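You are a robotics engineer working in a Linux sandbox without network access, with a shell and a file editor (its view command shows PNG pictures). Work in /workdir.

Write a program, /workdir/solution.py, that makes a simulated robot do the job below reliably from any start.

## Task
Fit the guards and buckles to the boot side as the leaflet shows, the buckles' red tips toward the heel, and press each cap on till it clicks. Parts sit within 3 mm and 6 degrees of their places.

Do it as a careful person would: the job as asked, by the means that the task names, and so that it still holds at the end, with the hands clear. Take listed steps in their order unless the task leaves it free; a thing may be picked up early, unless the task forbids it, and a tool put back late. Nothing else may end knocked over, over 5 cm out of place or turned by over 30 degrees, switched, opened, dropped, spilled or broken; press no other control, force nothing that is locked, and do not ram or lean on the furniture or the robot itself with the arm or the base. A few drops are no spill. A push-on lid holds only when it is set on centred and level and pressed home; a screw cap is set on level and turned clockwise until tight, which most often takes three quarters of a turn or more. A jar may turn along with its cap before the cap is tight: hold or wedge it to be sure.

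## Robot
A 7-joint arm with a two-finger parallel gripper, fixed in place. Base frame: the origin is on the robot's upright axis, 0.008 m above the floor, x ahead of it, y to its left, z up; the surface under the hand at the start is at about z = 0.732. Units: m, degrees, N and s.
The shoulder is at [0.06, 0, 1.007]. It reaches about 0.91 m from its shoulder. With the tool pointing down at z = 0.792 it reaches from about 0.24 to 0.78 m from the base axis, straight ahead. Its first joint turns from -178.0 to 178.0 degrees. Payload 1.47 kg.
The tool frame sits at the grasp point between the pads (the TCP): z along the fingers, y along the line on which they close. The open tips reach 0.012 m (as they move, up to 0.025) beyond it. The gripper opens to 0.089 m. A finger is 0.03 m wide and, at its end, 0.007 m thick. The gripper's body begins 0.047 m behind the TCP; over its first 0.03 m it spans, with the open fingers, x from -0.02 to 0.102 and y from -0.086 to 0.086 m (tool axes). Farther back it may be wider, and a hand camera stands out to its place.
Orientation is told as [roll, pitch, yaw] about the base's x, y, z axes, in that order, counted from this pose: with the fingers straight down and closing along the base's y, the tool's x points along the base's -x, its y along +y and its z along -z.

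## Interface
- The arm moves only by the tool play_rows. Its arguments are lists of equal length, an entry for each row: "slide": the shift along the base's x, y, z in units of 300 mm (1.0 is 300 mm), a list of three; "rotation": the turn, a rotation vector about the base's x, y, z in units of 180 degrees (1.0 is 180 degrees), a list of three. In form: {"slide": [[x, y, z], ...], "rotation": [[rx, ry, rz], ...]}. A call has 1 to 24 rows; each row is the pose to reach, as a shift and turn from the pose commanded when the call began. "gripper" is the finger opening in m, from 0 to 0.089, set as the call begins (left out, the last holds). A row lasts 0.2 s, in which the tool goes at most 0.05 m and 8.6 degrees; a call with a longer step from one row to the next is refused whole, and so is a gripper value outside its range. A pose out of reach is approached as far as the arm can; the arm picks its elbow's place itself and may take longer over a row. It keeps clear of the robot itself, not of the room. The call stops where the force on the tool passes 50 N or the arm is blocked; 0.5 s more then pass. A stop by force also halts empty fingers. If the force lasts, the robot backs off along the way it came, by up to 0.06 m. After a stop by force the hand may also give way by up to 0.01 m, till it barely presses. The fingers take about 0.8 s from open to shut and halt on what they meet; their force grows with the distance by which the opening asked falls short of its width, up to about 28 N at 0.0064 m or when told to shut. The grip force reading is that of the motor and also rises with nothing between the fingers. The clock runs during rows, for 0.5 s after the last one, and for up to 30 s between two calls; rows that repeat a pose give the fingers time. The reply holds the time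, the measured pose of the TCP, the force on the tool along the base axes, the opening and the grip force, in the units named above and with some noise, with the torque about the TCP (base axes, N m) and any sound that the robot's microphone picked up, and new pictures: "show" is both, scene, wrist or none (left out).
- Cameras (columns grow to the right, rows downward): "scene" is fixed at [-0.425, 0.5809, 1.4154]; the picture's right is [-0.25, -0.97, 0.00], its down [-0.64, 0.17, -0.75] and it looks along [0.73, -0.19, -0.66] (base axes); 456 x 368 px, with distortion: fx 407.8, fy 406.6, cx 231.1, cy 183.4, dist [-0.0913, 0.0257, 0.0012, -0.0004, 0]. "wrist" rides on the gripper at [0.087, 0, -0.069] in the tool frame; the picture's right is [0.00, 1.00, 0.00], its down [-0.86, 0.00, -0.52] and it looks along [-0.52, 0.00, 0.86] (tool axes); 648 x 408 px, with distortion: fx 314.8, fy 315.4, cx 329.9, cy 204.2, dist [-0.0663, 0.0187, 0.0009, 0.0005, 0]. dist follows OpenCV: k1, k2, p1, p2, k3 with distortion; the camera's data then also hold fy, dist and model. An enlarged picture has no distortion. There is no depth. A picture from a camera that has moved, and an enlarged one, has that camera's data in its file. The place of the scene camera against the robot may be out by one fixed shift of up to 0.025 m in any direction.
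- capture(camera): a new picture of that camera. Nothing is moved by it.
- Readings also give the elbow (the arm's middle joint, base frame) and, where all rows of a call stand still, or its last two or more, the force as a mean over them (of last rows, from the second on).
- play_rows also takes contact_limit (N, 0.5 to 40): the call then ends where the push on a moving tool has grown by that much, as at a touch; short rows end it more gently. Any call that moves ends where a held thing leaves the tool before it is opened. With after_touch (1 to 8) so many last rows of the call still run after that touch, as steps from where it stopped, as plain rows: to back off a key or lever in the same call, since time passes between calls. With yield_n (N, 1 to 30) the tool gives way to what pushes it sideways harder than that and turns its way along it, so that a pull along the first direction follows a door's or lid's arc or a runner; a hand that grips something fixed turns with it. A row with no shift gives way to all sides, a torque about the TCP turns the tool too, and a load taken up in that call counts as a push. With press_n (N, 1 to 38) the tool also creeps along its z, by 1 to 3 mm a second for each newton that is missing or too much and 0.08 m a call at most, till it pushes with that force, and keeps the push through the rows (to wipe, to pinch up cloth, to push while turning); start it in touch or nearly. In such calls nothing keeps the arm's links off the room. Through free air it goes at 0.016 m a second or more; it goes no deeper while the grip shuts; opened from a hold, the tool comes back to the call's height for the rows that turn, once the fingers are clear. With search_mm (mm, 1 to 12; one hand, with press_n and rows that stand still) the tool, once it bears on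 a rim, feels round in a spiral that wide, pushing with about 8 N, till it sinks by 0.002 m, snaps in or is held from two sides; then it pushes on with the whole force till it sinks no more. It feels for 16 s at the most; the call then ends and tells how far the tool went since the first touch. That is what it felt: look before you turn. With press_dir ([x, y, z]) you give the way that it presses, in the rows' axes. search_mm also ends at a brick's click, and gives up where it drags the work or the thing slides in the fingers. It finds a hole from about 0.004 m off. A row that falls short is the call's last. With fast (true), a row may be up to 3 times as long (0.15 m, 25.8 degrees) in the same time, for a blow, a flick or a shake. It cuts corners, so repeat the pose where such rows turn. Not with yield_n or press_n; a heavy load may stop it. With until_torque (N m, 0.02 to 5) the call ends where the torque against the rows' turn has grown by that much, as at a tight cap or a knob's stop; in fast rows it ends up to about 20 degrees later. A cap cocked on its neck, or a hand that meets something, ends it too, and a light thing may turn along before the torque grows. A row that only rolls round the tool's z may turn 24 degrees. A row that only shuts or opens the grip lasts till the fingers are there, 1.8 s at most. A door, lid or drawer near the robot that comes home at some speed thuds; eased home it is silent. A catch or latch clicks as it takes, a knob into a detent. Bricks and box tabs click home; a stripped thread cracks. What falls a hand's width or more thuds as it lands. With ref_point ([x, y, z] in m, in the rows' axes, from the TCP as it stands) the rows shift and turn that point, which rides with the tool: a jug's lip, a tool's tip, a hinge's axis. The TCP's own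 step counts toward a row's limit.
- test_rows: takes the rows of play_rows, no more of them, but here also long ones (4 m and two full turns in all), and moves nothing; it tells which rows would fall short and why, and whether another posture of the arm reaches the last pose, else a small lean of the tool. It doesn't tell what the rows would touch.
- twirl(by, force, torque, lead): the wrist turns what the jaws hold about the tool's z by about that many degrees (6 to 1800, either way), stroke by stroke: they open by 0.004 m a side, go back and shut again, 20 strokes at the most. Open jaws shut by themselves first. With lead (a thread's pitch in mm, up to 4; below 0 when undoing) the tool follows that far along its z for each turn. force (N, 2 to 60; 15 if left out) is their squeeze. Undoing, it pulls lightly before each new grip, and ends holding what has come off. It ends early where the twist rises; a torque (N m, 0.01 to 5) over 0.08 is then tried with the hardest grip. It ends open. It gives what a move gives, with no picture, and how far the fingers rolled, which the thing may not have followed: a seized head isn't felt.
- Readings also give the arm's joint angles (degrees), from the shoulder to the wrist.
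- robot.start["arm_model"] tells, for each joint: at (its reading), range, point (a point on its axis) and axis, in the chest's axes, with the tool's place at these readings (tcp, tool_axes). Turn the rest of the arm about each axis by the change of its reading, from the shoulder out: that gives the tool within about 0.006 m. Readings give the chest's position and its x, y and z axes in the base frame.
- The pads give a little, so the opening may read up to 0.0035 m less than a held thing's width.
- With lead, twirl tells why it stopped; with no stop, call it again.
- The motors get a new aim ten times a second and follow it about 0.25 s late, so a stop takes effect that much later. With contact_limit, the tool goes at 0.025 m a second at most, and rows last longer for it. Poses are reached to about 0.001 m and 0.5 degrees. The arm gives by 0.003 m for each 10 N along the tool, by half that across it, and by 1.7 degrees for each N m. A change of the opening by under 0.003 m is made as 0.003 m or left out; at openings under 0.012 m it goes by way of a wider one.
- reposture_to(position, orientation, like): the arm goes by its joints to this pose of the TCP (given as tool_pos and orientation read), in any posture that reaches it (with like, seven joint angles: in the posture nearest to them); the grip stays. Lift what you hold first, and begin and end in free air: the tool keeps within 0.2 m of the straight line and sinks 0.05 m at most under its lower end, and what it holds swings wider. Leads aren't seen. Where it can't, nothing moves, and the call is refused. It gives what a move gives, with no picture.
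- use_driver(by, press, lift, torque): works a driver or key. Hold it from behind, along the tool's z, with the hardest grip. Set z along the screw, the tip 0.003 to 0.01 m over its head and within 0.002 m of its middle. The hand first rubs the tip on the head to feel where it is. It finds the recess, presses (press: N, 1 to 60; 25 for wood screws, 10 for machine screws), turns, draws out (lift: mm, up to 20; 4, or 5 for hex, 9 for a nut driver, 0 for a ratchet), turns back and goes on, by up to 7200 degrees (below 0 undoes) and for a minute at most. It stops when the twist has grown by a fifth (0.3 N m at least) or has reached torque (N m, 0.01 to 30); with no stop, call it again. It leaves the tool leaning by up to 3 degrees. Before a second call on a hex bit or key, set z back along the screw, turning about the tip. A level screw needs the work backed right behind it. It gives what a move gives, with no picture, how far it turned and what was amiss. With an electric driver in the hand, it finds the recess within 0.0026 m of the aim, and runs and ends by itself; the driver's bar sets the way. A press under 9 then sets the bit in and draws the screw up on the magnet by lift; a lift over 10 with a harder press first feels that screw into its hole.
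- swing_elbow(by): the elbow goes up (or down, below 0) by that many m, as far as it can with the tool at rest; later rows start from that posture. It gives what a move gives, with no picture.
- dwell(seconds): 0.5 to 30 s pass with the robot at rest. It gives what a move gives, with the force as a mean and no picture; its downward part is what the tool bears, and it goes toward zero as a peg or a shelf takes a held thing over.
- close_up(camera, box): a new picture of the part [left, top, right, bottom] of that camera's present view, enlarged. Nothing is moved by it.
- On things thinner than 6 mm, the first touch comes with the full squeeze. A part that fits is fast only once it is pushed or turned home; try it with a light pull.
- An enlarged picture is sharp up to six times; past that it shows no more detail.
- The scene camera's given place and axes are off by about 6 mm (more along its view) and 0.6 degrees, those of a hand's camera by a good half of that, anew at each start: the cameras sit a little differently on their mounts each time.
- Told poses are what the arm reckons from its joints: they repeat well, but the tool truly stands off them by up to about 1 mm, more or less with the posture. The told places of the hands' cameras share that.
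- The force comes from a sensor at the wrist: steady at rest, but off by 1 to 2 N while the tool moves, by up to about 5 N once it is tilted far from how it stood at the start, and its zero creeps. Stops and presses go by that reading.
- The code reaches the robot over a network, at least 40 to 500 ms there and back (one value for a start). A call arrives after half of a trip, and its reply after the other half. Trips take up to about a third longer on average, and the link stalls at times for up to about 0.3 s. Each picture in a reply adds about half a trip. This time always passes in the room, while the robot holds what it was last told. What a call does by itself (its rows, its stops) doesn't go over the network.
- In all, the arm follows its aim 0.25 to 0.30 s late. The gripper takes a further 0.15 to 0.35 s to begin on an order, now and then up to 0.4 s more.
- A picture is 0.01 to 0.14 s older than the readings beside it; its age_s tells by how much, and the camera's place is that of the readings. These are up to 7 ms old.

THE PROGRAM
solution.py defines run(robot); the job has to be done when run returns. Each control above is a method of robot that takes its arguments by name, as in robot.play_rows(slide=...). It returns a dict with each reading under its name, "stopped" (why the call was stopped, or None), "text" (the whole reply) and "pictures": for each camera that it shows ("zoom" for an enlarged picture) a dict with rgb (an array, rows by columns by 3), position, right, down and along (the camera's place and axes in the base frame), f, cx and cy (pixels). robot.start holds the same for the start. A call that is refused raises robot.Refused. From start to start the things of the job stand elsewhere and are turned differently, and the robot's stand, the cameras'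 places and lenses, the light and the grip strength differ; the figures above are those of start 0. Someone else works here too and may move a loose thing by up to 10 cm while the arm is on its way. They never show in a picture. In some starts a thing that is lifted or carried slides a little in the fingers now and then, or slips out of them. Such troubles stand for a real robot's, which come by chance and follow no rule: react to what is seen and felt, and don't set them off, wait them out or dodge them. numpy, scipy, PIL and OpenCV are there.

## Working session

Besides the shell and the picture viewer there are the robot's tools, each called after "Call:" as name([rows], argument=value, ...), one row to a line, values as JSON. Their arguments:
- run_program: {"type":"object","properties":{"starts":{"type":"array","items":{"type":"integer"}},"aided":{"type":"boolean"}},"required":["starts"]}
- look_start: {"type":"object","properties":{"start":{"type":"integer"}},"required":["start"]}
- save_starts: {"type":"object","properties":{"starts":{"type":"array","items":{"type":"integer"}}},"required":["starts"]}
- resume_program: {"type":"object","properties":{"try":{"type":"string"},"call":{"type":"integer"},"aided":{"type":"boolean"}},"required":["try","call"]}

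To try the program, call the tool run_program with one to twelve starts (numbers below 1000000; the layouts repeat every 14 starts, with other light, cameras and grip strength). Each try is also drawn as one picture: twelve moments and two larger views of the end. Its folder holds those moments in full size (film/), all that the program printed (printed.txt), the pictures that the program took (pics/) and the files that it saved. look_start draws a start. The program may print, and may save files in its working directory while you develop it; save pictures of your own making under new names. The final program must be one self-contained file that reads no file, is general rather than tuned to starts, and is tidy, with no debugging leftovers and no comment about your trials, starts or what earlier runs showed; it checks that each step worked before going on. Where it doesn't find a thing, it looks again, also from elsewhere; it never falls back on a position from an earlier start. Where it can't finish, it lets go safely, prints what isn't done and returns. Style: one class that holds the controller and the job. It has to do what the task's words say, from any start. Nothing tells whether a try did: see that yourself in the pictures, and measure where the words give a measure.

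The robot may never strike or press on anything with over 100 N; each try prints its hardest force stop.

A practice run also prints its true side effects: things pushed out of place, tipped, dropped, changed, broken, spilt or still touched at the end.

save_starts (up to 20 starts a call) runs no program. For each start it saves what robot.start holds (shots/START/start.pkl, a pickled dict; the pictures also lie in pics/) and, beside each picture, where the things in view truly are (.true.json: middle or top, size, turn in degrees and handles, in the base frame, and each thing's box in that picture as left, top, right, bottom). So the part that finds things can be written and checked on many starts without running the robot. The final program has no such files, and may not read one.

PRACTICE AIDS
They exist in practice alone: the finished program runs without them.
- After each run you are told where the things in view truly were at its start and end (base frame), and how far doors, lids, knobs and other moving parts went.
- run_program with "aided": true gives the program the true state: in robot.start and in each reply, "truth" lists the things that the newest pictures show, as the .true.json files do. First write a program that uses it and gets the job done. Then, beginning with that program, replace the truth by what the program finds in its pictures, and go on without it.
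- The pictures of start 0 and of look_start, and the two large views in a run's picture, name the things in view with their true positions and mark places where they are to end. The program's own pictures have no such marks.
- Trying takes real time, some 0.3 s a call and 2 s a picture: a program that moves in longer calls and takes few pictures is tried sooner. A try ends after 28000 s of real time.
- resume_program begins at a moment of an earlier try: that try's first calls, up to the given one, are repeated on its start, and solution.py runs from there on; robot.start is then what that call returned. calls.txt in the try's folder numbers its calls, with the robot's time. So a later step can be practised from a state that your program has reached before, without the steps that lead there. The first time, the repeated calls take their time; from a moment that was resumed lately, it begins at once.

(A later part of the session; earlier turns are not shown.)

```bash
cd /workdir && grep -v "sight" runs/015_start7/log.txt | cut -c1-220 | sed -n 20,260p
```

```text
  [18] measure grey ankle disc: at [409. 267. -18.] -0.0 d [ 0.4  0.4 -0.1] [-0.  -0.1  0. ] share 0.00 score 0.83 n 156
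  [19] measure blue heel guard: at [-335.8  -60.3  -17.9] 34.3 d [-0.9 -0.1  0.1] [ 0.4  0.2 -0.3] share 0.00 score 0.84 n 301
  [20] measure buckle: at [-264.9  101.7  -17.2] -51.7 d [ 0.3 -0.3  0.8] [ 0.   0.1 -0.4] share 0.00 score 0.81 n 260
  [21] measure buckle: at [-377.6   93.6  -17.7] -13.0 d [-0.3 -0.3  0.3] [ 0.   0.2 -0. ] share 0.00 score 0.60 n 281
  [22] measure buckle: at [-161.1   43.7  -17.1] -36.5 d [-0.2 -0.5  0.9] [ 0.  0. -0.] share 0.00 score 0.74 n 274
  [23] measure white toe slider: at [-216.7  -94.   -17.5] 163.1 d [0.3 0.2 0.5] [-0.3  0.2  0.1] share 0.00 score 0.67 n 354
survey 42.7 18 []
pick white toe slider 42.7 [-16.94   0.06  -0.03] 36 True 1.8
  [24] measure white toe slider: at [-217.   -93.8  -17.3] 163.0 d [ 0.4 -0.   0.2] [ 0.1 -0.1 -0.1] share 0.00 score 0.81 n 365
   down [ 0.21  0.66 -0.19] [22.9, 27.8, 51.2, 129.1, -35.7, 38.5, -16.7] None
   width 21.9 [0.0, 0.6, 0.4]
  [25] measure white toe slider: at [132.3 -64.7  33.5] 180.0 d [ 0.3 -0.5  0.7] [ 0.2 -0.1  0.1] share 0.00 score 0.91 n 239
  [26] board boot side: at [-0.3  0.1  0. ] 0.0 d [-0.3  0.1  0. ] [-0. -0.  0.] share 1.00 score 0.00 n 46
   in [0.32 0.27 0.76] [-0.4, 0.3, 0.6] [-29.9, 21.2, 57.4, 134.7, -29.6, 37.0, -83.7] stopped in row 14: the force on the tool
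  [27] measure white toe slider: at [131.5 -65.3   1. ] -180.0 d [-0.1  0.2  0.2] [0.1 0.1 0.1] share 0.00 score 0.80 n 240
   seated [0.24 0.46 0.91]
  [28] measure white toe slider: at [131.5 -65.2   0.6] -0.0 d [-0.5 -0.2  0.6] [-0.3 -0.1 -0. ] share 0.00 score 0.73 n 365
pick blue heel guard 67.3 [34.29  0.06  0.03] 42 True 0.2
  [29] measure blue heel guard: at [-336.2  -59.8  -16.9] 34.3 d [-0.1  0.6  0.9] [-0.7 -0.3  0. ] share 0.00 score 0.89 n 290
   down [-0.38  0.29  0.39] [40.2, 44.7, 50.1, 105.3, -43.8, 51.5, -56.7] None
   width 27.900000000000002 [0.0, 0.5, 0.3]
  [30] measure blue heel guard: at [-35.4 -64.4  33. ] 0.4 d [-0.5  0.3  0.3] [0.3 0.2 0.1] share 0.00 score 0.88 n 200
  [31] board boot side: at [-0.4  0.   0.1] 0.0 d [-0.4  0.   0.1] [ 0. -0.  0.] share 0.97 score 0.00 n 68
   in [-0.03  0.45  0.41] [-0.6, 0.4, 1.1] [-8.4, 18.8, 58.0, 136.8, -28.0, 36.1, -62.1] stopped in row 13: the force on the tool
  [32] measure blue heel guard: at [-34.6 -63.7   0.9] -0.1 d [ 0.8 -0.1  0.4] [-0.  -0.1 -0. ] share 0.00 score 0.77 n 200
   seated [0.77 0.32 0.82]
  [33] measure blue heel guard: at [-34.6 -63.7   0.8] -0.1 d [0.4 0.3 0.8] [ 0.3 -0.1 -0.1] share 0.00 score 0.83 n 290
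pick brass cap 88.0 [-105.     -0.03   -0.06] 27 True 0.7
  [34] measure brass cap: at [281.3 -59.9 -13.7] -0.0 d [-0.8 -0.4  0.1] [ 0.3  0.1 -0. ] share 0.00 score 0.86 n 94
   down [ 0.17 -0.01 -0.35] [-17.0, 27.8, 30.2, 118.9, -22.1, 38.8, -1.0] None
   width 12.9 [0.4, 0.5, 0.4]
  [35] measure brass cap: at [ 95.1 -64.9  35.9] 0.1 d [-0.   0.4 -0.3] [-0.2 -0.1 -0. ] share 0.00 score 0.62 n 63
  [36] board boot side: at [-0.4  0.2  0. ] 0.0 d [-0.4  0.2  0. ] [-0. -0.  0.] share 1.00 score 0.00 n 55
   in [0.39 0.52 3.56] [0.0, 0.3, 0.6] [-23.9, 17.3, 57.3, 136.9, -25.3, 35.8, -80.7] stopped in row 8: the force on the tool 
   search [ 0.14 -0.25  1.09] [0.1, 1.3, 1.6] ['stopped in row 3: it sank and bears again, or is held from two sides; the commanded pose is now the measured one']
  [37] measure brass cap: at [ 94.5 -65.2   5.6] -0.1 d [-0.2 -0.1  0.5] [-0.   0.2 -0. ] share 0.00 score 0.73 n 63
   seated [-0.06 -0.39  1.55]
   press [-0.42  0.88 -0.95] [-0.8, 1.0, 1.8] stopped in row 14: the force on the tool snap
  [38] measure brass cap: at [ 94.6 -64.7   4.3] -0.0 d [-0.4  0.3  0.3] [-0.  0. -0.] share 0.00 score 0.82 n 94
pick brass cap 121.7 [-15.     0.06  -0.03] 27 True 0.1
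  [39] measure brass cap: at [294.8 -18.4 -13.9] 0.0 d [-0. -0. -0.] [ 0.  0. -0.] share 0.00 score 0.00 n 90
the brass cap isn't where it was; looking again
  [40] measure yellow ankle pad: at [248.7 164.3 -17.9] -0.0 d [0.2 0.5 0.1] [ 0.4  0.  -0. ] share 0.00 score 0.73 n 153
  [41] measure brass cap: at [405.1 -97.6 -13.9] 0.0 d [0.3 0.8 0.1] [-0.  -0.1 -0. ] share 0.00 score 0.86 n 94
  [42] measure brass cap: at [290.7 -54.7 -13.8] -0.0 d [1.8 1.7 0.2] [-0. -0. -0.] share 0.00 score 0.74 n 94
  [43] measure brass cap: at [335.5 -31.1 -13.9] 0.0 d [0.9 0.5 0.1] [ 0.  -0.1 -0. ] share 0.00 score 0.76 n 91
  [44] measure brass cap: at [322.9 -72.2 -13.8] -0.0 d [1.4 1.4 0.2] [-0.1 -0.  -0. ] share 0.00 score 0.81 n 94
  [45] measure brass cap: at [417.8 -56.5 -13.9] 0.0 d [ 0.7 -0.9  0.1] [-0.2 -0.1 -0. ] share 0.00 score 0.81 n 94
  [46] measure brass cap: at [364.  -84.9 -13.9] 0.0 d [1.7 0.7 0.1] [-0.1 -0.1 -0. ] share 0.00 score 0.82 n 94
  [47] measure brass cap: at [376.7 -43.9 -13.9] -0.0 d [-0.5  0.3  0.1] [-0.1  0.  -0. ] share 0.00 score 0.81 n 94
  [48] measure brass cap: at [307.4  22.4 -14.1] 0.0 d [ 0.7  0.3 -0.1] [-1.1 -1.9  0. ] share 0.00 score 0.95 n 80
  [49] measure brass cap: at [348.2   9.9 -13.9] -0.0 d [0.5 0.7 0.1] [-0.1 -0.  -0. ] share 0.00 score 0.68 n 92
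  [50] measure red cap: at [389.3  -2.7 -13.7] 0.0 d [-0.   0.6  0.3] [-0.1 -0.2 -0. ] share 0.00 score 0.69 n 94
  [51] measure grey ankle disc: at [408.6 266.9 -17.8] -0.0 d [0.5 0.2 0.2] [-0.  -0.2 -0. ] share 0.00 score 0.85 n 155
  [52] measure buckle: at [-264.9  101.8  -17.3] -51.7 d [ 0.1 -0.3  0.7] [-0.   0.1 -0.4] share 0.00 score 0.79 n 260
  [53] measure buckle: at [-377.6   93.6  -17.8] -13.0 d [-0.4 -0.3  0.2] [0.2 0.1 0.2] share 0.00 score 0.63 n 265
  [54] measure buckle: at [-161.1   43.6  -17.2] -36.5 d [-0.2 -0.5  0.8] [ 0.1 -0.  -0. ] share 0.00 score 0.74 n 274
survey 139.1 15 []
pick brass cap 139.1 [150.    -0.06   0.04] 27 True 0.3
  [55] measure brass cap: at [289.8 -55.2 -13.8] -0.0 d [-0.8 -0.5 -0. ] [-0.1 -0.2 -0. ] share 0.00 score 0.83 n 94
   down [ 0.2  -0.02 -0.14] [-8.8, 25.7, 19.8, 119.2, -13.6, 37.0, 96.6] None
   width 12.9 [-0.3, 0.1, 0.5]
  [56] measure brass cap: at [168.4 -65.8  34.9] 180.0 d [ 0.5  0.1 -0.3] [-0.   0.1  0. ] share 0.00 score 0.71 n 62
  [57] board boot side: at [-0.4 -0.3 -0.1] -0.0 d [-0.4 -0.3 -0.1] [-0.  0. -0.] share 1.00 score 0.00 n 52
   in [-0.13  0.22  0.73] [-0.1, 0.0, 1.6] [-5.8, 14.9, 28.5, 132.4, -12.0, 35.2, 78.2] stopped in row 8: the force on the tool 
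  [58] measure brass cap: at [168.8 -65.5   5.1] 179.9 d [-0.2 -0.1  0.4] [-0.1 -0.  -0. ] share 0.00 score 0.68 n 63
   seated [-0.3   0.14  1.15]
   press [-0.01 -1.2  -0.34] [-7.1, -2.1, 20.0] None None
   press [-0.35 -1.56 -1.55] [-12.4, -5.0, 41.0] None snap
  [59] measure brass cap: at [168.9 -65.6   4.1] -0.0 d [-0.1 -0.6  0.1] [ 0.1  0.  -0. ] share 0.00 score 0.89 n 94
pick brass cap 172.8 [105.01  -0.01   0.07] 27 True 15.0
  [60] measure brass cap: at [306.4  22.4 -13.8] 0.0 d [-1.  -0.1  0.3] [0.8 1.5 0. ] share 0.00 score 0.83 n 94
   down [-0.32  0.01 -1.27] [3.3, 35.7, 11.8, 101.3, -9.9, 44.1, 141.7] None
   width 12.9 [-0.2, 0.4, 0.9]
  [61] measure brass cap: at [-61.4 -64.   35.5] 0.1 d [ 0.7 -0.1 -0.1] [-0.2 -0.  -0. ] share 0.00 score 0.72 n 63
  [62] board boot side: at [ 0.1 -0.1  0.1] -0.0 d [ 0.1 -0.1  0.1] [ 0. -0. -0.] share 1.00 score 0.00 n 55
   in [0.13 0.12 1.49] [-0.1, 0.6, 0.9] [-8.9, 24.3, 64.0, 134.6, -36.2, 40.0, -51.6] None
  [63] measure brass cap: at [-62.3 -63.4   5.7] -0.0 d [-0.5  0.6  0.2] [ 0.1 -0.1  0. ] share 0.00 score 0.64 n 63
   seated [-0.34  0.7   1.68]
   press [-0.16  0.55 -0.34] [0.0, 0.5, 0.5] stopped in row 14: the force on the tool snap
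  [64] measure brass cap: at [-62.4 -63.6   4.6] -0.0 d [-0.4  0.4  0.6] [ 0.   0.1 -0. ] share 0.00 score 0.90 n 91
   elbow [-24.0, 24.5, 70.7, 111.5, -26.3, 62.4, -75.9] [37.3, 9.7, 2.0, 112.5, -0.5, 57.8, -94.4]
pick brass cap 207.8 [-75.     0.01  -0.07] 27 True 0.5
  [65] measure brass cap: at [322.3 -72.3 -13.7] -0.0 d [-0.6 -0.1  0.1] [0.2 0.1 0. ] share 0.00 score 0.84 n 94
   down [-0.26 -0.09 -0.8 ] [22.1, 26.4, -14.3, 117.1, 10.5, 37.7, -57.7] None
   width 12.9 [0.0, 0.2, 0.9]
  [66] measure brass cap: at [ -8.1 -63.8  35.2] 180.0 d [ 0.   0.2 -1.1] [-0.4  0.   0. ] share 0.00 score 0.68 n 63
  [67] board boot side: at [-0.3 -0.3 -0.1] -0.0 d [-0.3 -0.3 -0.1] [ 0. -0. -0.] share 1.00 score 0.00 n 69
   in [ 0.3  -0.22  0.89] [0.1, 0.1, 0.9] [56.3, 9.2, -9.7, 138.2, 2.3, 33.0, 91.0] stopped in row 8: the force on the tool 
  [68] measure brass cap: at [ -8.8 -64.3   5. ] -179.9 d [0.2 0.3 0.2] [ 0.2  0.  -0. ] share 0.00 score 0.72 n 63
   seated [0.48 0.04 1.05]
   press [-0.24 -0.94 -0.92] [-3.8, -6.1, 19.7] None snap
  [69] measure brass cap: at [ -8.1 -64.2   4.2] -0.0 d [-0.1 -0.2  0.2] [-0. -0. -0.] share 0.00 score 0.90 n 94
pick buckle 235.0 [-36.52   0.05  -0.05] 34.5 True 1.4
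  [70] measure buckle: at [-161.5   43.5  -17.1] -36.5 d [-0.2 -0.4  0. ] [-0.4 -0.   0. ] share 0.00 score 0.68 n 281
   down [-0.11  0.21 -0.3 ] [51.5, 32.8, 12.0, 106.4, -9.5, 42.0, -28.2] None
   width 21.3 [0.0, 0.3, 0.6]
  [71] measure buckle: at [ -6.9 165.2  33.4] -0.1 d [0.2 0.4 0. ] [ 0.2 -0.1 -0. ] share 0.00 score 0.71 n 179
  [72] board boot side: at [ 0.2 -0.   0.2] -0.0 d [ 0.2 -0.   0.2] [ 0. -0. -0.] share 1.00 score 0.00 n 76
   in [0.45 0.6  0.5 ] [-0.4, -0.4, 2.1] [34.6, 48.1, 16.2, 77.3, -14.3, 56.6, -79.8] None
  [73] measure buckle: at [ -5.7 165.6   0.6] -0.2 d [-0.4  0.  -0.1] [ 0.2 -0.  -0.1] share 0.00 score 0.66 n 179
   seated [0.02 0.61 0.39]
  [74] measure buckle: at [ -5.8 165.4   0.9] -0.1 d [0.2 0.4 0.9] [-0.1 -0.1 -0.1] share 0.00 score 0.64 n 281
pick buckle 257.8 [-51.66   0.04  -0.06] 34.5 True 0.8
  [75] measure buckle: at [-265.   101.9  -17.1] -51.7 d [-0.1 -0.   0.2] [ 0.1 -0.1  0. ] share 0.00 score 0.63 n 281
   down [0.11 0.64 0.18] [63.2, 49.1, 8.8, 77.4, -8.2, 54.1, -8.1] None
   width 21.3 [-0.5, 0.0, 0.7]
  [76] measure buckle: at [ -6.  117.5  32.6] -0.3 d [-0.1 -0.2 -0. ] [ 0.2 -0.1 -0.4] share 0.00 score 0.73 n 182
  [77] board boot side: at [-0.1  0.2  0.3] 0.0 d [-0.1  0.2  0.3] [ 0. -0.  0.] share 1.00 score 0.00 n 90
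   in [-0.46 -0.25  0.05] [-0.6, 0.0, 1.4] [33.5, 38.7, 15.3, 93.3, -12.3, 49.8, -80.5] None
  [78] measure buckle: at [ -6.4 117.8   0.5] 0.1 d [0.2 0.9 0.1] [ 0.  -0.1  0.1] share 0.00 score 0.66 n 182
   seated [-0.26  0.63  0.19]
  [79] measure buckle: at [ -6.5 117.9   0.8] 0.1 d [-0.5  0.9  0.8] [-0.5 -0.1  0.1] share 0.00 score 0.60 n 281
pick buckle 276.7 [-13.     0.07  -0.03] 34.5 True 0.5
  [80] measure buckle: at [-377.7   93.8  -16.9] -13.0 d [-0.2  0.2  0.9] [-0.  -0.3 -0. ] share 0.00 score 0.70 n 281
   down [-0.18  0.07 -0.22] [70.5, 63.5, 15.7, 52.2, -15.2, 66.0, -36.7] None
   width 20.7 [-0.2, 0.1, 0.5]
the buckle slipped out of the fingers; looking again
  [81] measure yellow ankle pad: at [248.9 164.4 -18. ] -0.0 d [ 0.2  0.6 -0.1] [ 0.3 -0.  -0. ] share 0.00 score 0.79 n 153
  [82] measure brass cap: at [405.3 -97.5 -13.9] 0.0 d [0.2 0.7 0.1] [-0.1 -0.1 -0. ] share 0.00 score 0.82 n 94
  [83] measure brass cap: at [364.2 -84.8 -13.8] -0.0 d [1.2 0.8 0.2] [-0.1 -0.1 -0. ] share 0.00 score 0.82 n 94
  [84] measure brass cap: at [417.9 -56.4 -13.9] 0.0 d [-0.1  0.3  0.1] [-0.1 -0.2 -0. ] share 0.00 score 0.85 n 94
  [85] measure brass cap: at [335.7 -31.1 -13.9] 0.0 d [1.1 0.3 0.1] [ 0.1 -0.2 -0. ] share 0.00 score 0.72 n 91
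  [86] measure brass cap: at [376.8 -43.8 -13.9] 0.0 d [0.3 0.2 0.1] [-0.2 -0.  -0. ] share 0.00 score 0.77 n 94
  [87] measure brass cap: at [348.4  10.  -13.9] 0.0 d [0.7 0.5 0.1] [-0.1 -0.  -0. ] share 0.00 score 0.69 n 92
  [88] measure red cap: at [389.5  -2.7 -13.7] 0.0 d [0.1 0.5 0.3] [-0.  -0.3 -0. ] share 0.00 score 0.70 n 94
  [89] measure grey ankle disc: at [408.7 266.9 -18. ] -0.0 d [ 0.5  0.3 -0. ] [-0.  -0.1  0. ] share 0.00 score 0.82 n 156
  [90] measure buckle: at [-372.2   91.1  -17.5] -7.7 d [-0.5 -0.5  0.5] [-0.   0.2  0.4] share 0.00 score 0.62 n 281
survey 305.7 10 []
pick buckle 305.7 [-7.74  0.07 -0.02] 34.5 True 1.8
  [91] measure buckle: at [-372.3   91.9  -16.7] -7.8 d [-0.2  0.8  0.8] [ 0.2 -0.3 -0. ] share 0.00 score 0.71 n 281
   down [0.02 0.82 0.7 ] [58.8, 67.5, 40.6, 53.7, -39.6, 70.0, -33.4] None
   width 21.3 [0.0, -0.2, 0.6]
  [92] measure buckle: at [-5.8 69.  31.3] -0.4 d [0.3 0.2 0.2] [-0.2 -0.1 -0.5] share 0.00 score 0.75 n 184
  [93] board boot side: at [0.  0.  0.6] -0.0 d [0.  0.  0.6] [ 0. -0. -0.] share 0.96 score 0.00 n 112
   in [-0.57 -0.36  0.68] [-0.4, -0.3, 3.3] [3.6, 41.4, 49.3, 105.5, -39.3, 51.8, -62.4] None
  [94] measure buckle: at [-6.5 68.9  0.6] 0.1 d [ 0.   0.2 -0.6] [-0.  -0.1  0. ] share 0.00 score 0.67 n 184
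   seated [-0.56 -0.19  0.04]
  [95] measure buckle: at [-6.6 68.9  1. ] 0.1 d [-0.6 -0.1  1. ] [-0.2 -0.1  0.1] share 0.00 score 0.66 n 281
pick brass cap 331.6 [-30.     0.06  -0.04] 27 True 0.1
  [96] measure brass cap: at [334.9 -31.1 -13.5] -0.0 d [-0.9 -0.   0.4] [-0.1  0.2 -0. ] share 0.00 score 0.87 n 94
   down [ 0.01 -0.16 -0.7 ] [-27.1, 39.4, 41.3, 106.8, -34.6, 46.9, -71.5] None
   width 12.9 [0.4, 0.5, 0.4]
  [97] measure brass cap: at [-33.3 165.1  35.9] -0.1 d [ 0.6  0.3 -0.1] [-0.2 -0.  -0. ] share 0.00 score 0.79 n 63
  [98] board boot side: at [0.3 0.2 0.2] -0.0 d [0.3 0.2 0.2] [ 0. -0. -0.] share 0.97 score 0.00 n 65
   in [0.42 0.52 3.06] [-0.1, 0.1, 0.3] [20.8, 56.1, 43.8, 75.3, -40.0, 63.6, -64.5] stopped in row 8: the force on the tool 
   search [ 0.24 -0.12  1.72] [0.5, 0.8, 1.4] ['stopped in row 3: it sank and bears again, or is held from two sides; the commanded pose is now the measured one']
  [99] measure brass cap: at [-33.5 164.7   5.7] -0.7 d [-0.1 -0.4 -0.2] [-0.1 -0.1  0. ] share 0.00 score 0.72 n 62
   seated [ 0.09 -0.52  1.49]
   press [-0.44  1.1  -0.39] [-3.5, -4.6, 14.1] None None
   press [-0.29  0.82 -1.19] [-6.2, -7.7, 26.9] None snap
  [100] measure brass cap: at [-33.8 165.2   4.8] -0.0 d [0.2 0.2 0.8] [ 0. -0. -0.] share 0.00 score 0.85 n 94
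pick brass cap 370.0 [105.    -0.01   0.07] 20 True 15.3
  [101] measure brass cap: at [347.5   9.6 -13.9] 0.0 d [-0.9 -0.4 -0. ] [-0.2 -0.1 -0. ] share 0.00 score 0.86 n 94
   down [-0.01  0.04 -0.44] [12.9, 36.8, -3.8, 98.3, 3.2, 45.0, 128.7] None
   width 12.9 [0.2, 0.0, 0.4]
  [102] measure brass cap: at [ 22.3 165.2  35.9] 179.9 d [-0.3  0.1 -0.2] [-0.1  0.  -0. ] share 0.00 score 0.67 n 63
  [103] board boot side: at [ 0.3 -0.2 -0. ] 0.1 d [ 0.3 -0.2 -0. ] [ 0.  -0.   0.1] share 0.99 score 0.00 n 74
   in [-0.1  -0.42  3.53] [-0.2, -0.5, 0.8] [33.5, 47.7, 13.5, 76.5, -12.0, 57.6, 95.7] stopped in row 8: the force on the tool 
   search [-0.08  0.27  1.42] [-0.3, -0.3, 1.6] ['stopped in row 3: it sank and bears again, or is held from two sides; the commanded pose is now the measured one']
  [104] measure brass cap: at [ 22.2 164.2   5.1] -179.2 d [-0.1  0.3 -0.2] [0.  0.1 0. ] share 0.00 score 0.73 n 62
   seated [-0.16  0.58  1.17]
   press [ 0.09 -1.15 -0.13] [-4.5, -3.9, 14.7] None None
   press [-0.12 -1.36 -1.23] [-7.4, -7.9, 27.8] None snap
  [105] measure brass cap: at [ 22. 165.   4.] -0.0 d [-0. -0.  0.] [ 0.1 -0.  -0. ] share 0.00 score 0.87 n 94
pick brass cap 417.0 [-135.     -0.06   -0.04] 27 True 0.9
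  [106] measure brass cap: at [363.5 -85.2 -13.8] 0.0 d [-0.6 -0.4 -0. ] [ 0.2  0.  -0. ] share 0.00 score 0.83 n 94
   down [ 0.03  0.18 -0.01] [-10.4, 29.2, 14.1, 112.4, -10.5, 39.7, 11.7] None
   width 12.9 [0.4, -0.2, 0.6]
  [107] measure brass cap: at [-33.5 117.9  35.7] -0.0 d [ 0.5  1.  -0. ] [-0.   0.1  0. ] share 0.00 score 0.72 n 64
  [108] board boot side: at [-0.   0.1  0.4] -0.0 d [-0.   0.1  0.4] [-0. -0. -0.] share 0.96 score 0.00 n 100
   in [0.42 0.36 1.65] [1.5, 1.7, 1.1] [17.6, 45.9, 40.9, 91.7, -34.8, 55.6, -63.6] None
  [109] measure brass cap: at [-33.6 117.1   6.1] -0.1 d [-0.1 -0.4  0.1] [ 0.1 -0.1  0. ] share 0.00 score 0.68 n 62
   seated [ 0.32 -0.01  1.75]
   press [-0.92  0.2  -0.22] [-4.6, -5.7, 16.9] None None
   press [-0.8   0.77 -1.62] [-8.8, -10.9, 31.3] None snap
  [110] measure brass cap: at [-34.  117.3   4.5] -0.0 d [0.  0.3 0.5] [ 0.1  0.  -0. ] share 0.00 score 0.84 n 94
pick brass cap 450.4 [-30.     0.06  -0.04] 27 True 0.2
  [111] measure brass cap: at [376.1 -43.6 -13.5] -0.0 d [-0.7  0.2  0.4] [ 0.2  0.1 -0. ] share 0.00 score 0.84 n 94
   down [-0.14 -0.23 -0.36] [-23.5, 38.5, 33.2, 103.4, -28.0, 46.6, -80.3] None
   width 12.9 [0.1, 0.1, 0.5]
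  [112] measure brass cap: at [ 22.  116.2  34.7] 179.9 d [-0.3  0.6 -1.1] [-0.1  0.1 -0. ] share 0.00 score 0.68 n 62
  [113] board boot side: at [ 0.2 -0.4 -0.1] 0.1 d [ 0.2 -0.4 -0.1] [ 0.  -0.   0.1] share 0.97 score 0.00 n 88
   in [-0.11  0.03  2.73] [-0.1, -0.3, 0.7] [31.2, 37.8, 13.9, 93.8, -11.2, 49.7, 95.9] stopped in row 8: the force on the tool 
  [114] measure brass cap: at [ 21.9 116.9   7.2] 180.0 d [ 0.3 -0.3  0.6] [ 0.   0.1 -0. ] share 0.00 score 0.72 n 62
   seated [ 0.18 -0.31  3.29]
   press [-0.11 -0.84 -0.01] [-3.9, -5.2, 16.0] None None
   press [-0.17 -1.48 -1.31] [-8.2, -10.3, 31.1] None snap
  [115] measure brass cap: at [ 21.8 116.6   4.1] 0.0 d [-0.2 -0.4  0.1] [ 0.1 -0.   0. ] share 0.00 score 0.84 n 94
pick brass cap 484.2 [-45.     0.04  -0.06] 27 True 5.7
  [116] measure brass cap: at [404.5 -97.5 -13.8] 0.0 d [-0.8  0.   0.2] [ 0.1  0.2 -0. ] share 0.00 score 0.86 n 94
   down [-0.43 -0.07 -0.21] [-25.5, 33.5, 27.6, 109.1, -22.4, 42.7, -73.7] None
   width 12.9 [0.1, 0.0, 0.1]
  [117] measure brass cap: at [-33.8  69.8  35.1] 0.2 d [ 0.7  0.4 -0.5] [-0.3  0.1 -0. ] share 0.00 score 0.75 n 63
  [118] board boot side: at [-0.   0.2  0.4] 0.0 d [-0.   0.2  0.4] [ 0. -0.  0.] share 0.98 score 0.00 n 114
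   in [0.12 0.18 0.72] [0.1, -0.7, 1.4] [13.2, 38.1, 42.3, 105.2, -33.1, 49.7, -62.3] None
  [119] measure brass cap: at [-34.3  69.3   5.5] 0.2 d [-0.3 -0.   0.4] [ 0.1 -0.2 -0. ] share 0.00 score 0.65 n 63
   seated [-0.2   0.15  1.15]
   press [-0.35  1.04 -0.32] [-3.9, -5.5, 18.3] None None
   press [ 0.    1.11 -1.42] [-6.7, -10.8, 35.6] None snap
  [120] measure brass cap: at [-34.   69.3   4.6] -0.0 d [-0.   0.3  0.6] [ 0.  0. -0.] share 0.00 score 0.82 n 94
pick brass cap 517.8 [-45.     0.04  -0.06] 27 True 0.0
  [121] measure brass cap: at [417.3 -56.5 -13.8] -0.0 d [-0.6 -0.1  0.1] [ 0.   0.2 -0. ] share 0.00 score 0.85 n 94
   down [-0.29 -0.28 -0.23] [-21.4, 39.6, 27.0, 98.8, -23.2, 47.0, -72.6] None
   width 12.9 [0.4, -0.3, 0.2]
  [122] measure brass cap: at [22.3 69.4 35. ] 180.0 d [-0.2  0.4  0. ] [-0.1  0.1 -0. ] share 0.00 score 0.58 n 63
  [123] board boot side: at [-0.2 -0.2  0. ] 0.0 d [-0.2 -0.2  0. ] [ 0. -0.  0.] share 0.98 score 0.00 n 106
   in [ 0.02 -0.28  3.92] [-0.1, -0.7, 0.4] [29.4, 29.9, 14.6, 107.0, -10.3, 44.6, 95.7] stopped in row 8: the force on the tool 
   search [0.18 0.52 1.28] [0.6, 0.6, 0.9] ['stopped in row 3: it sank and bears again, or is held from two sides; the commanded pose is now the measured one']
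  [124] measure brass cap: at [22.  68.4  5. ] -178.8 d [-0.3 -0.2 -0.3] [ 0.  0. -0.] share 0.00 score 0.68 n 63
   seated [-0.15  0.36  0.99]
   press [ 0.28 -1.88 -0.52] [-4.9, -4.7, 16.8] None None
   press [ 0.26 -1.17 -1.42] [-7.0, -6.6, 30.4] None snap
  [125] measure brass cap: at [22.  69.   4.3] -0.0 d [-0.  -0.   0.3] [ 0.1  0.  -0. ] share 0.00 score 0.88 n 94
pick yellow ankle pad 559.1 [179.98  -0.07   0.01] 66 True 0.2
  [126] measure yellow ankle pad: at [249.3 163.9 -17.2] -0.0 d [ 0.4 -0.5  0.9] [ 0.2  0.9 -0. ] share 0.00 score 0.65 n 150
   down [-0.43  0.09  0.01] [19.5, 58.8, 8.4, 60.5, -8.0, 61.2, 73.8] None
   width 43.49999999999999 [-0.1, -0.4, 3.1]
the fingers missed the yellow ankle pad; looking again
  [127] measure yellow ankle pad: at [248.9 164.7 -17.8] -0.0 d [0.1 0.4 0.1] [ 0.4 -0.1 -0. ] share 0.00 score 0.73 n 153
  [128] measure red cap: at [389.4  -2.6 -13.7] -0.0 d [-0.   0.6  0.3] [-0.1 -0.2 -0. ] share 0.00 score 0.69 n 94
  [129] measure grey ankle disc: at [408.6 267.  -17.8] -0.0 d [0.4 0.1 0.2] [ 0.  -0.2 -0. ] share 0.00 score 0.84 n 156
survey 576.5 3 []
pick yellow ankle pad 576.5 [-0.02  0.07 -0.01] 66 True 0.1
  [130] measure yellow ankle pad: at [248.6 164.8 -18. ] -0.0 d [-0.3  0.  -0.2] [-0.4 -0.4  0. ] share 0.00 score 0.58 n 150
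   down [0.42 0.02 0.21] [6.2, 64.2, 34.9, 58.4, -34.2, 66.5, -95.4] None
   width 44.4 [-0.9, -0.5, 2.6]
the fingers missed the yellow ankle pad; looking again
  [131] measure yellow ankle pad: at [249.2 165.3 -17.8] -0.0 d [0.4 0.6 0.1] [ 0.4 -0.1 -0. ] share 0.00 score 0.76 n 153
  [132] measure red cap: at [389.6  -2.5 -13.7] 0.0 d [0.3 0.4 0.3] [-0.1 -0.2 -0. ] share 0.00 score 0.70 n 94
  [133] measure grey ankle disc: at [408.8 267.1 -17.8] -0.0 d [0.7 0.3 0.2] [ 0.  -0.1 -0. ] share 0.00 score 0.83 n 156
survey 591.2 3 []
pick yellow ankle pad 591.2 [-0.03  0.07 -0.01] 66 True 0.1
  [134] measure yellow ankle pad: at [248.9 165.4 -17.7] -0.0 d [-0.3  0.1  0.1] [-0.2 -0.3  0. ] share 0.00 score 0.61 n 150
   down [ 0.3   0.59 -0.64] [5.7, 64.8, 36.3, 58.1, -35.7, 66.7, -94.6] None
   width 44.4 [-0.5, -0.6, 2.7]
the fingers missed the yellow ankle pad; looking again
  [135] measure yellow ankle pad: at [249.7 165.7 -17.9] -0.0 d [0.6 0.9 0.1] [ 0.5 -0.2 -0. ] share 0.00 score 0.76 n 153
  [136] measure red cap: at [389.7  -2.6 -13.8] -0.0 d [0.5 0.8 0.3] [-0.1 -0.3 -0. ] share 0.00 score 0.71 n 94
  [137] measure grey ankle disc: at [408.9 267.  -18.1] 0.0 d [ 0.8  0.8 -0.1] [-0.1 -0.1  0. ] share 0.00 score 0.84 n 156
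survey 607.7 3 []
```

View /workdir/runs/015_start7/film.png

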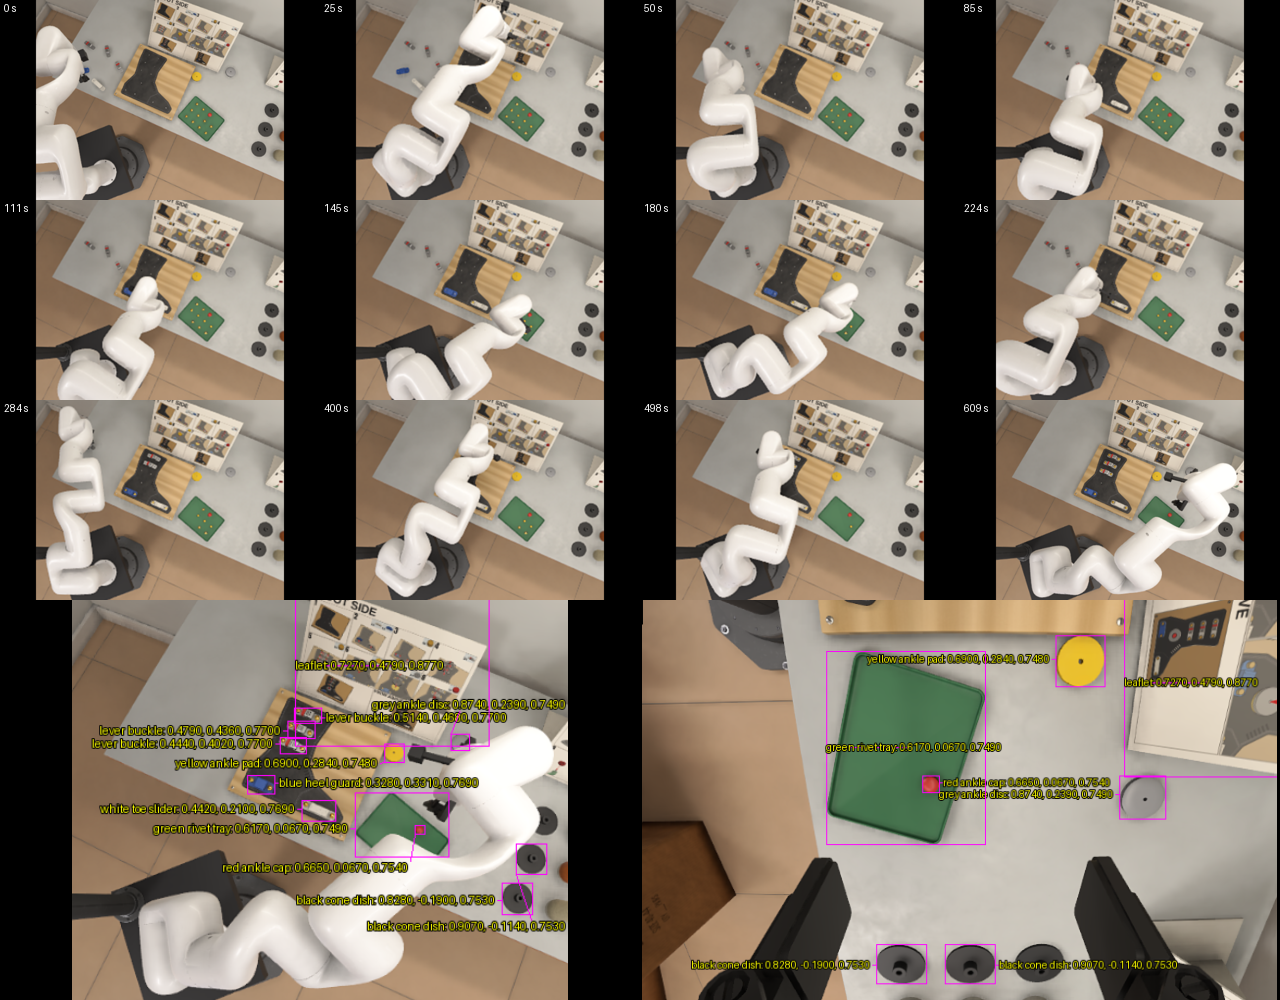

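```bash
cd /workdir && grep -v "sight\|measure\|board boot" runs/015_start3/log.txt | cut -c1-170 | sed -n 1,260p; grep -n "gripper" runs/015_start7/calls.txt | tail -12 | cut -c1-250
```

```text
  [0] boot boot side: at [-23.7 359.7 760. ] -0.0 d [0. 0. 0.] [0. 0. 0.] share 0.00 score 0.00 n 0
  [1] boot boot side: at [ 110.5 -386.8  764.3] -0.2 d [-4.3  1.   4.3] [ 0.  -0.  -0.2] share 0.20 score 0.00 n 25
  [2] boot boot side: at [495.5 126.1 766.6] -75.6 d [17.6  8.4  6.6] [  0.1  -0.1 -75.6] share 1.00 score 0.97 n 190
calibrate [-0.12 -1.6  -2.89  0.02  0.02  0.25 -1.04  0.41  3.65  0.02  0.15 -0.23] 0.9972222222222222
  [3] leaflet leaflet: at [145. 241. -16.] -9.0 d [ 45. -39.   0.] [-0. -0. -9.] share 0.00 score 0.77 n 144
survey 46.1 18 []
pick white toe slider 46.1 [-61.93   4.97   0.  ] 64 False 33.8
   down [ 0.31  0.27 -0.03] [34.5, 67.9, 27.1, 48.2, -28.1, 64.1, 13.6] None
   width 50.0 [-0.1, 0.1, 0.5]
pick white toe slider 71.0 [ 0.   -0.02 -0.02] 36 True 1.2
   down [ 0.34  0.51 -0.26] [-34.3, 37.5, 40.4, 106.0, -32.2, 48.4, -82.7] None
   width 22.0 [-0.4, 0.3, 0.2]
   in [0.17 0.4  0.67] [-0.5, -0.2, 2.6] [-56.2, 10.7, 52.1, 142.0, -15.9, 32.3, -95.5] None
   seated [0.52 0.42 0.74]
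pick blue heel guard 90.4 [-108.96   -0.02    0.02] 42 True 1.7
   down [ 0.41  0.2  -0.5 ] [7.2, 35.1, 35.8, 110.6, -29.2, 43.5, 64.0] None
   width 19.2 [-0.1, -0.1, 0.1]
the fingers missed the blue heel guard; looking again
survey 122.0 17 []
   elbow [-92.7, -38.6, 88.7, 117.8, 42.1, 69.3, 53.2] [1.3, 3.5, 7.7, 120.3, -0.7, 56.2, 84.7]
pick blue heel guard 129.9 [-110.86   -0.02    0.02] 42 True 0.3
   down [-0.49  0.4  -0.19] [27.5, 29.8, 23.2, 113.7, -17.4, 40.0, 67.5] None
   width 28.0 [-0.1, 0.1, 0.2]
   in [ 0.21 -0.16  0.04] [0.0, 0.1, 1.2] [11.1, 3.7, 10.3, 145.3, -1.6, 30.8, 98.5] None
   seated [0.24 0.26 0.14]
pick brass cap 150.4 [-105.     -0.02    0.02] 27 True 5.3
   down [ 0.15 -0.32 -0.39] [-20.6, 28.3, -0.8, 112.8, 0.3, 38.7, -21.3] None
   width 12.9 [-0.5, 0.3, 0.2]
   in [0.21 0.08 0.85] [-0.4, 0.1, 0.5] [-14.8, 4.4, 18.1, 144.9, -2.3, 30.7, -99.5] stopped in row 8: the force on the tool 
   seated [0.1  0.23 1.25]
   press [-0.48  1.09 -0.57] [-1.0, 0.4, 2.3] stopped in row 14: the force on the tool snap
pick brass cap 179.2 [-150.      0.      0.03] 27 True 1.6
   down [ 0.16  0.39 -0.27] [-13.7, 34.5, -7.1, 102.5, 5.6, 43.3, 21.5] None
   width 12.9 [-0.4, 0.0, 0.2]
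   in [ 0.14 -0.09  3.94] [-0.5, 0.0, 0.0] [1.6, 8.1, -9.7, 139.0, 2.0, 33.1, 65.6] stopped in row 7: the force on the tool 
   seated [-0.58  0.29  1.47]
   press [-0.31 -0.95  0.89] [-1.1, 0.1, 2.4] stopped in row 14: the force on the tool None
   press [-0.25 -0.34 -0.9 ] [-13.3, 2.8, 32.3] None snap
pick brass cap 222.3 [120.     0.03  -0.  ] 27 True 1.2
   down [ 0.08 -0.11 -0.1 ] [-4.3, 40.8, -17.5, 93.4, 15.2, 48.2, 107.3] None
   width 12.9 [-0.4, 0.3, 0.0]
   in [0.46 0.49 3.46] [-0.5, 0.1, 0.1] [6.7, 4.7, 19.5, 143.9, -3.3, 31.8, -76.0] stopped in row 7: the force on the tool 
   seated [0.31 0.15 1.22]
   press [-0.53  1.4   0.63] [-0.9, -0.1, 3.2] stopped in row 14: the force on the tool None
   press [-0.16 -0.35 -0.57] [-1.3, 0.3, 1.6] stopped in row 19: the force on the tool snap
pick brass cap 267.8 [-75.    -0.03   0.01] 27 True 0.3
   down [-0.22  0.09  0.21] [-19.3, 31.4, -6.3, 107.6, 5.2, 41.3, -58.3] None
   width 12.9 [-0.4, 0.4, 0.0]
   in [-0.12  0.2   3.43] [-0.5, 0.0, 0.1] [15.5, 2.9, 1.0, 145.8, -0.6, 31.2, 92.4] stopped in row 7: the force on the tool 
   seated [-0.09  0.49  0.96]
   press [ 0.43 -1.76 -0.27] [-6.7, -0.7, 19.3] None None
   press [ 0.33 -1.74 -1.17] [-12.5, -2.2, 40.5] None snap
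pick buckle 309.6 [-100.37   -5.02    0.02] 47 False 33.2
   down [-0.23  0.49 -0.36] [27.8, 3.7, 8.4, 149.0, 4.1, 31.6, 28.2] None
   width 33.300000000000004 [-0.7, 0.3, 0.0]
pick buckle 331.0 [ 0.   -0.02 -0.02] 34.5 True 1.4
   down [-0.36 -0.45 -0.26] [-8.7, 30.2, 11.1, 107.4, -8.4, 43.1, -97.8] None
   width 20.6 [-0.6, 0.3, -0.2]
   in [-0.11  0.5   0.45] [-0.7, 0.0, 2.1] [28.9, 41.0, -15.9, 89.5, 13.4, 51.3, 83.6] None
   seated [-0.28  0.42  0.73]
pick buckle 355.2 [-154.22    0.      0.03] 34.5 True 0.2
   down [-0.43 -0.19 -0.17] [63.2, 21.2, -5.3, 124.5, 3.3, 34.7, 105.4] None
   width 20.6 [-0.5, 0.3, 0.0]
the buckle slipped out of the fingers; looking again
survey 384.6 11 []
pick buckle 384.6 [-150.14    0.      0.03] 34.5 True 0.2
   down [-0.32 -0.13  0.05] [62.0, 20.6, -4.3, 125.5, 2.6, 33.8, 101.1] None
   width 20.6 [-0.7, 0.2, -0.1]
the buckle slipped out of the fingers; looking again
survey 413.3 11 []
pick buckle 413.3 [-144.84   -0.      0.03] 34.5 True 0.2
   down [ 0.03 -0.02 -0.39] [60.0, 20.9, -2.2, 125.0, 1.5, 34.0, 96.8] None
   width 21.3 [-0.5, 0.4, 0.1]
   in [0.1  0.41 0.71] [-0.9, 0.4, 2.1] [12.3, 31.6, 4.7, 103.8, -3.4, 44.8, -86.2] None
   seated [-0.35  0.43  0.42]
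pick buckle 437.0 [ 9.08 -0.01 -0.03] 34.5 True 0.3
   down [ 0.43  0.17 -0.05] [42.9, 42.5, 11.8, 89.4, -10.3, 49.1, -55.5] None
   width 20.6 [-0.6, 0.3, 0.1]
   in [0.07 0.14 0.87] [-1.2, 0.3, 2.1] [12.3, 23.6, 4.3, 116.8, -2.1, 39.3, -86.4] None
   seated [0.12 0.06 0.55]
pick brass cap 458.1 [-30.    -0.03  -0.01] 27 True 0.1
   down [ 0.24  0.12 -0.32] [-14.9, 36.7, -9.1, 98.8, 7.5, 45.2, -102.2] None
   width 12.9 [-0.8, 0.1, 0.1]
   in [0.38 0.29 2.95] [-0.7, 0.4, -0.2] [17.8, 39.9, 2.3, 88.8, -2.0, 51.6, -83.9] stopped in row 8: the force on the tool 
   seated [-0.07 -0.1   1.31]
   press [-0.62  1.02  0.22] [-6.4, -1.8, 15.0] None None
   press [-0.45  1.28 -0.98] [-11.6, -1.8, 29.0] None snap
pick brass cap 495.8 [105.     0.03  -0.01] 27 True 6.5
   down [-0.01 -0.07 -0.78] [9.7, 52.4, -43.4, 86.2, 40.0, 57.9, 106.0] None
   width 12.9 [-0.6, 0.2, 0.1]
   in [ 0.27 -0.43  3.31] [-1.1, 0.2, -0.3] [36.0, 44.3, -29.9, 87.8, 24.7, 55.3, 73.7] stopped in row 8: the force on the tool 
   seated [0.04 0.16 1.27]
   press [-0.11 -1.1  -0.67] [-6.6, -1.3, 14.0] None snap
pick brass cap 536.5 [-150.      0.      0.03] 27 True 1.0
   down [0.79 0.06 0.12] [-5.1, 39.4, -28.6, 99.6, 24.7, 47.4, 0.1] None
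   width 12.9 [-0.7, 0.2, -0.2]
   in [0.32 0.   0.79] [-0.5, 0.3, -0.2] [17.8, 31.7, 2.5, 103.0, -1.8, 45.7, -83.5] None
   seated [0.29 0.06 1.51]
   press [-0.28  1.01  0.34] [-7.9, -2.8, 16.3] None None
   press [-0.23  1.61 -0.36] [-12.4, -3.5, 32.7] None None
pick brass cap 572.6 [-15.    -0.02  -0.02] 27 True 0.3
   down [-0.22 -0.31 -0.58] [-18.8, 40.1, -9.3, 92.9, 8.5, 47.7, -121.3] None
   width 12.9 [-0.6, 0.2, -0.1]
   in [-0.14  0.13  1.4 ] [-0.4, 0.3, 0.2] [39.5, 35.4, -30.6, 103.4, 23.8, 47.6, 72.4] None
   seated [0.21 0.31 1.4 ]
   press [-0.31 -1.15 -1.  ] [-7.1, -0.9, 15.4] None snap
pick brass cap 603.3 [-45.    -0.03  -0.01] 27 True 3.4
   down [ 0.65 -0.14 -0.65] [-20.2, 39.6, -14.1, 94.8, 12.0, 47.3, -99.3] None
   width 12.9 [-0.8, 0.3, 0.5]
   in [0.75 0.06 0.99] [-0.6, 0.2, 0.1] [18.5, 23.8, 2.2, 116.0, -1.8, 40.0, -82.7] None
   seated [0.23 0.11 1.24]
   press [-0.38  1.87 -0.11] [-6.5, -1.6, 16.8] None None
   press [-0.53  1.7  -1.21] [-11.8, -2.3, 33.7] None snap
pick brass cap 638.8 [-30.    -0.03  -0.01] 27 True 0.2
   down [-0.56  0.08 -0.23] [-20.9, 45.0, -11.4, 84.8, 10.2, 51.0, -110.3] None
   width 12.9 [-0.7, -0.1, 0.2]
   in [-0.18  0.54  4.07] [-0.9, -0.1, 0.3] [43.0, 27.5, -32.1, 115.2, 20.8, 43.2, 73.5] stopped in row 8: the force on the tool 
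   seated [-0.24  0.58  1.25]
   press [-0.53 -0.96 -0.25] [-7.4, -1.1, 19.1] None None
   press [-0.41 -0.89 -1.45] [-13.5, -3.0, 35.6] None snap
pick yellow ankle pad 684.0 [149.99   0.03   0.01] 66 True 0.0
   down [ 0.71 -0.06 -0.18] [-0.3, 63.5, -30.9, 57.6, 30.1, 65.8, 76.4] None
   width 44.8 [-0.6, 0.0, 2.1]
the fingers missed the yellow ankle pad; looking again
survey 703.4 3 []
pick yellow ankle pad 703.4 [-0.02 -0.02 -0.02] 66 True 0.0
   down [ 0.54 -0.12  0.44] [-14.3, 59.4, -3.4, 59.0, 3.4, 61.6, -122.2] None
   width 45.1 [-2.2, 0.5, 3.5]
the fingers missed the yellow ankle pad; looking again
survey 719.5 3 []
pick yellow ankle pad 719.5 [-0.01 -0.02 -0.02] 66 True 0.0
   down [-0.31 -0.2  -0.94] [-14.5, 59.7, -3.1, 58.4, 3.2, 62.1, -122.2] None
   width 44.8 [-0.5, 0.1, 1.5]
the fingers missed the yellow ankle pad; looking again
survey 734.6 3 []
[np.True_, np.True_, np.True_, np.True_, np.True_, np.True_, np.True_, np.True_, np.True_, np.True_, np.True_, np.True_, np.True_, np.True_, np.True_, False, False, False
```

```bash
cd /workdir && head -5 runs/015_start3/calls.txt | cut -c1-300; awk '{print}' runs/015_start3/calls.txt | awk -F'[ ,]+' '1' | sed -n 68,92p | cut -c1-260; grep -n "measure" runs/015_start3/log.txt | grep -n "guard\|buckle" | cut -c1-200
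```

```text
1 0.8 s play_rows
2 5.7 s play_rows
3 6.8 s play_rows
4 7.0 s capture
5 10.6 s play_rows
68 90.4 s play_rows
69 90.6 s close_up
70 95.0 s play_rows
71 95.2 s close_up
72 96.2 s play_rows
73 98.1 s play_rows
74 99.4 s play_rows
75 100.9 s play_rows
76 102.4 s play_rows
77 107.8 s play_rows
78 108.0 s capture
79 108.7 s close_up
80 109.0 s close_up
81 109.3 s close_up
82 109.6 s close_up
83 109.8 s close_up
84 110.1 s close_up
85 110.4 s close_up
86 110.7 s close_up
87 111.0 s close_up
88 111.3 s close_up
89 111.6 s close_up
90 111.9 s close_up
91 112.3 s close_up
92 115.0 s play_rows
15:37:  [18] measure blue heel guard: at [-222.7   36.7  -17.8] 71.0 d [-0.8  0.2  0.2] [ 0.9 -0.7 -0. ] share 0.00 score 0.72 n 299
16:39:  [19] measure buckle: at [-124.8 -123.   -17.5] 169.6 d [0.3 0.3 0.6] [ 0.2  0.  -0.2] share 0.00 score 0.77 n 244
17:41:  [20] measure buckle: at [-322.   -97.9  -17.4] -154.2 d [ 0.3 -0.2  0.6] [ 0.1 -0.3 -0.2] share 0.00 score 0.68 n 257
18:43:  [21] measure buckle: at [-368.    37.5  -17.5] 9.1 d [-0.5 -0.3  0.5] [-0.3  0.2  0.2] share 0.00 score 0.62 n 281
26:63:  [30] measure blue heel guard: at [-222.    36.6  -17.5] 71.0 d [ 0.2 -0.7  0.3] [-0.8  0.7  0. ] share 0.00 score 0.87 n 290
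40:96:  [44] measure blue heel guard: at [-292.1  -16.7  -18.1] 69.1 d [-0.8  0.4 -0.1] [-0.  -0.1  0.1] share 0.00 score 0.80 n 280
41:98:  [45] measure buckle: at [-124.7 -123.1  -17.8] 169.6 d [0.3 0.6 0.2] [ 0.2  0.  -0.3] share 0.00 score 0.77 n 244
42:100:  [46] measure buckle: at [-321.9  -98.   -17.8] -154.2 d [ 0.7 -0.1  0.2] [ 0.1 -0.3 -0.4] share 0.00 score 0.71 n 257
43:102:  [47] measure buckle: at [-367.7   37.4  -17.8] 9.1 d [-0.7 -0.4  0.2] [-0.3  0.1  0.2] share 0.00 score 0.60 n 281
44:106:  [48] measure blue heel guard: at [-291.9  -16.5  -17.5] 69.1 d [ 0.3 -0.1  0.6] [-0.2  0.1 -0. ] share 0.00 score 0.85 n 290
45:109:  [49] measure blue heel guard: at [-34.6 -64.   30. ] 0.2 d [-0.4 -0.3 -3.3] [0.1 0.4 0.3] share 0.00 score 0.61 n 204
46:112:  [51] measure blue heel guard: at [-35.3 -63.4   0.1] -0.2 d [0.  0.4 0.1] [ 0.  -0.   0.1] share 0.00 score 0.63 n 204
47:114:  [52] measure blue heel guard: at [-35.1 -63.9   0.3] -0.3 d [-0.1  0.1  0.3] [ 0.1  0.3 -0.3] share 0.00 score 0.78 n 290
67:166:  [73] measure buckle: at [-124.8 -123.5  -17.3] 169.6 d [0.1 0.4 0.5] [ 0.  -0.1 -0. ] share 0.00 score 0.69 n 244
68:169:  [74] measure buckle: at [140.2  90.1  32.2] 179.9 d [ 0.9 -0.1 -0.1] [ 0.4 -0.   0.1] share 0.00 score 0.67 n 173
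69:171:  [75] measure buckle: at [140.3  90.6  -2.1] 179.9 d [-0.3 -0.6  0.9] [-0.1  0.1 -0.1] share 0.00 score 0.68 n 258
70:174:  [76] measure buckle: at [ -5.2 165.2  32.2] 0.1 d [ 0.3  0.2 -0.3] [ 0.2 -0.   0.4] share 0.00 score 0.77 n 179
71:177:  [78] measure buckle: at [ -5.8 165.7   0.8] 0.1 d [-0.2 -0.1  0.3] [-0.1  0.  -0.1] share 0.00 score 0.62 n 179
72:179:  [79] measure buckle: at [ -5.8 165.5   1. ] 0.1 d [0.2 0.5 1. ] [0.  0.1 0.1] share 0.00 score 0.48 n 281
73:181:  [80] measure buckle: at [-322.   -97.5  -17.4] -154.2 d [-0.1 -0.5  0.4] [0.3 0.2 0. ] share 0.00 score 0.62 n 281
83:205:  [90] measure buckle: at [-318.4  -98.   -17.5] -150.1 d [ 0.4 -0.2  0.5] [ 0.  -0.3 -0.2] share 0.00 score 0.69 n 258
84:207:  [91] measure buckle: at [-367.8   37.5  -17.5] 9.1 d [-0.5 -0.1  0.5] [-0.3  0.2  0.4] share 0.00 score 0.63 n 281
85:210:  [92] measure buckle: at [-318.5  -97.5  -17.4] -150.1 d [-0.2 -0.4  0.1] [0.3 0.2 0.1] share 0.00 score 0.64 n 281
95:234:  [102] measure buckle: at [-320.6  -96.7  -17.6] -144.8 d [ 0.6 -0.3  0.4] [ 0.  -0.3 -0.2] share 0.00 score 0.65 n 258
96:236:  [103] measure buckle: at [-368.    37.7  -17.6] 9.1 d [-0.6 -0.3  0.4] [-0.4  0.3  0.2] share 0.00 score 0.60 n 281
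97:239:  [104] measure buckle: at [-320.4  -96.3  -17.2] -144.8 d [-0.4 -0.3  0.3] [ 0.4  0.1 -0. ] share 0.00 score 0.60 n 281
98:242:  [105] measure buckle: at [ -5.2 116.6  33. ] -0.2 d [ 0.4 -0.1 -0.1] [-0.3  0.1 -0. ] share 0.00 score 0.78 n 177
99:245:  [107] measure buckle: at [ -5.7 117.4   0.5] 0.3 d [-0.5  0.  -0.3] [-0.1 -0.2  0.1] share 0.00 score 0.67 n 179
100:247:  [108] measure buckle: at [ -5.6 117.3   0.9] 0.3 d [0.4 0.3 0.9] [-0.2 -0.1  0.3] share 0.00 score 0.62 n 258
101:249:  [109] measure buckle: at [-367.2   38.1  -17.2] 9.1 d [0.9 0.4 0.4] [ 0.4 -0.3 -0. ] share 0.00 score 0.60 n 281
102:252:  [110] measure buckle: at [-5.7 69.  32.6] 0.4 d [-0.2  0.2 -0. ] [-0.2 -0.1  0.6] share 0.00 score 0.72 n 184
103:255:  [112] measure buckle: at [-5.5 69.   0.6] -0.2 d [ 0.1 -0.1 -0.3] [ 0.  -0.1 -0. ] share 0.00 score 0.67 n 184
104:257:  [113] measure buckle: at [-5.6 69.   0.8] -0.1 d [0.4 0.  0.8] [-0.2 -0.  -0.1] share 0.00 score 0.57 n 258
```

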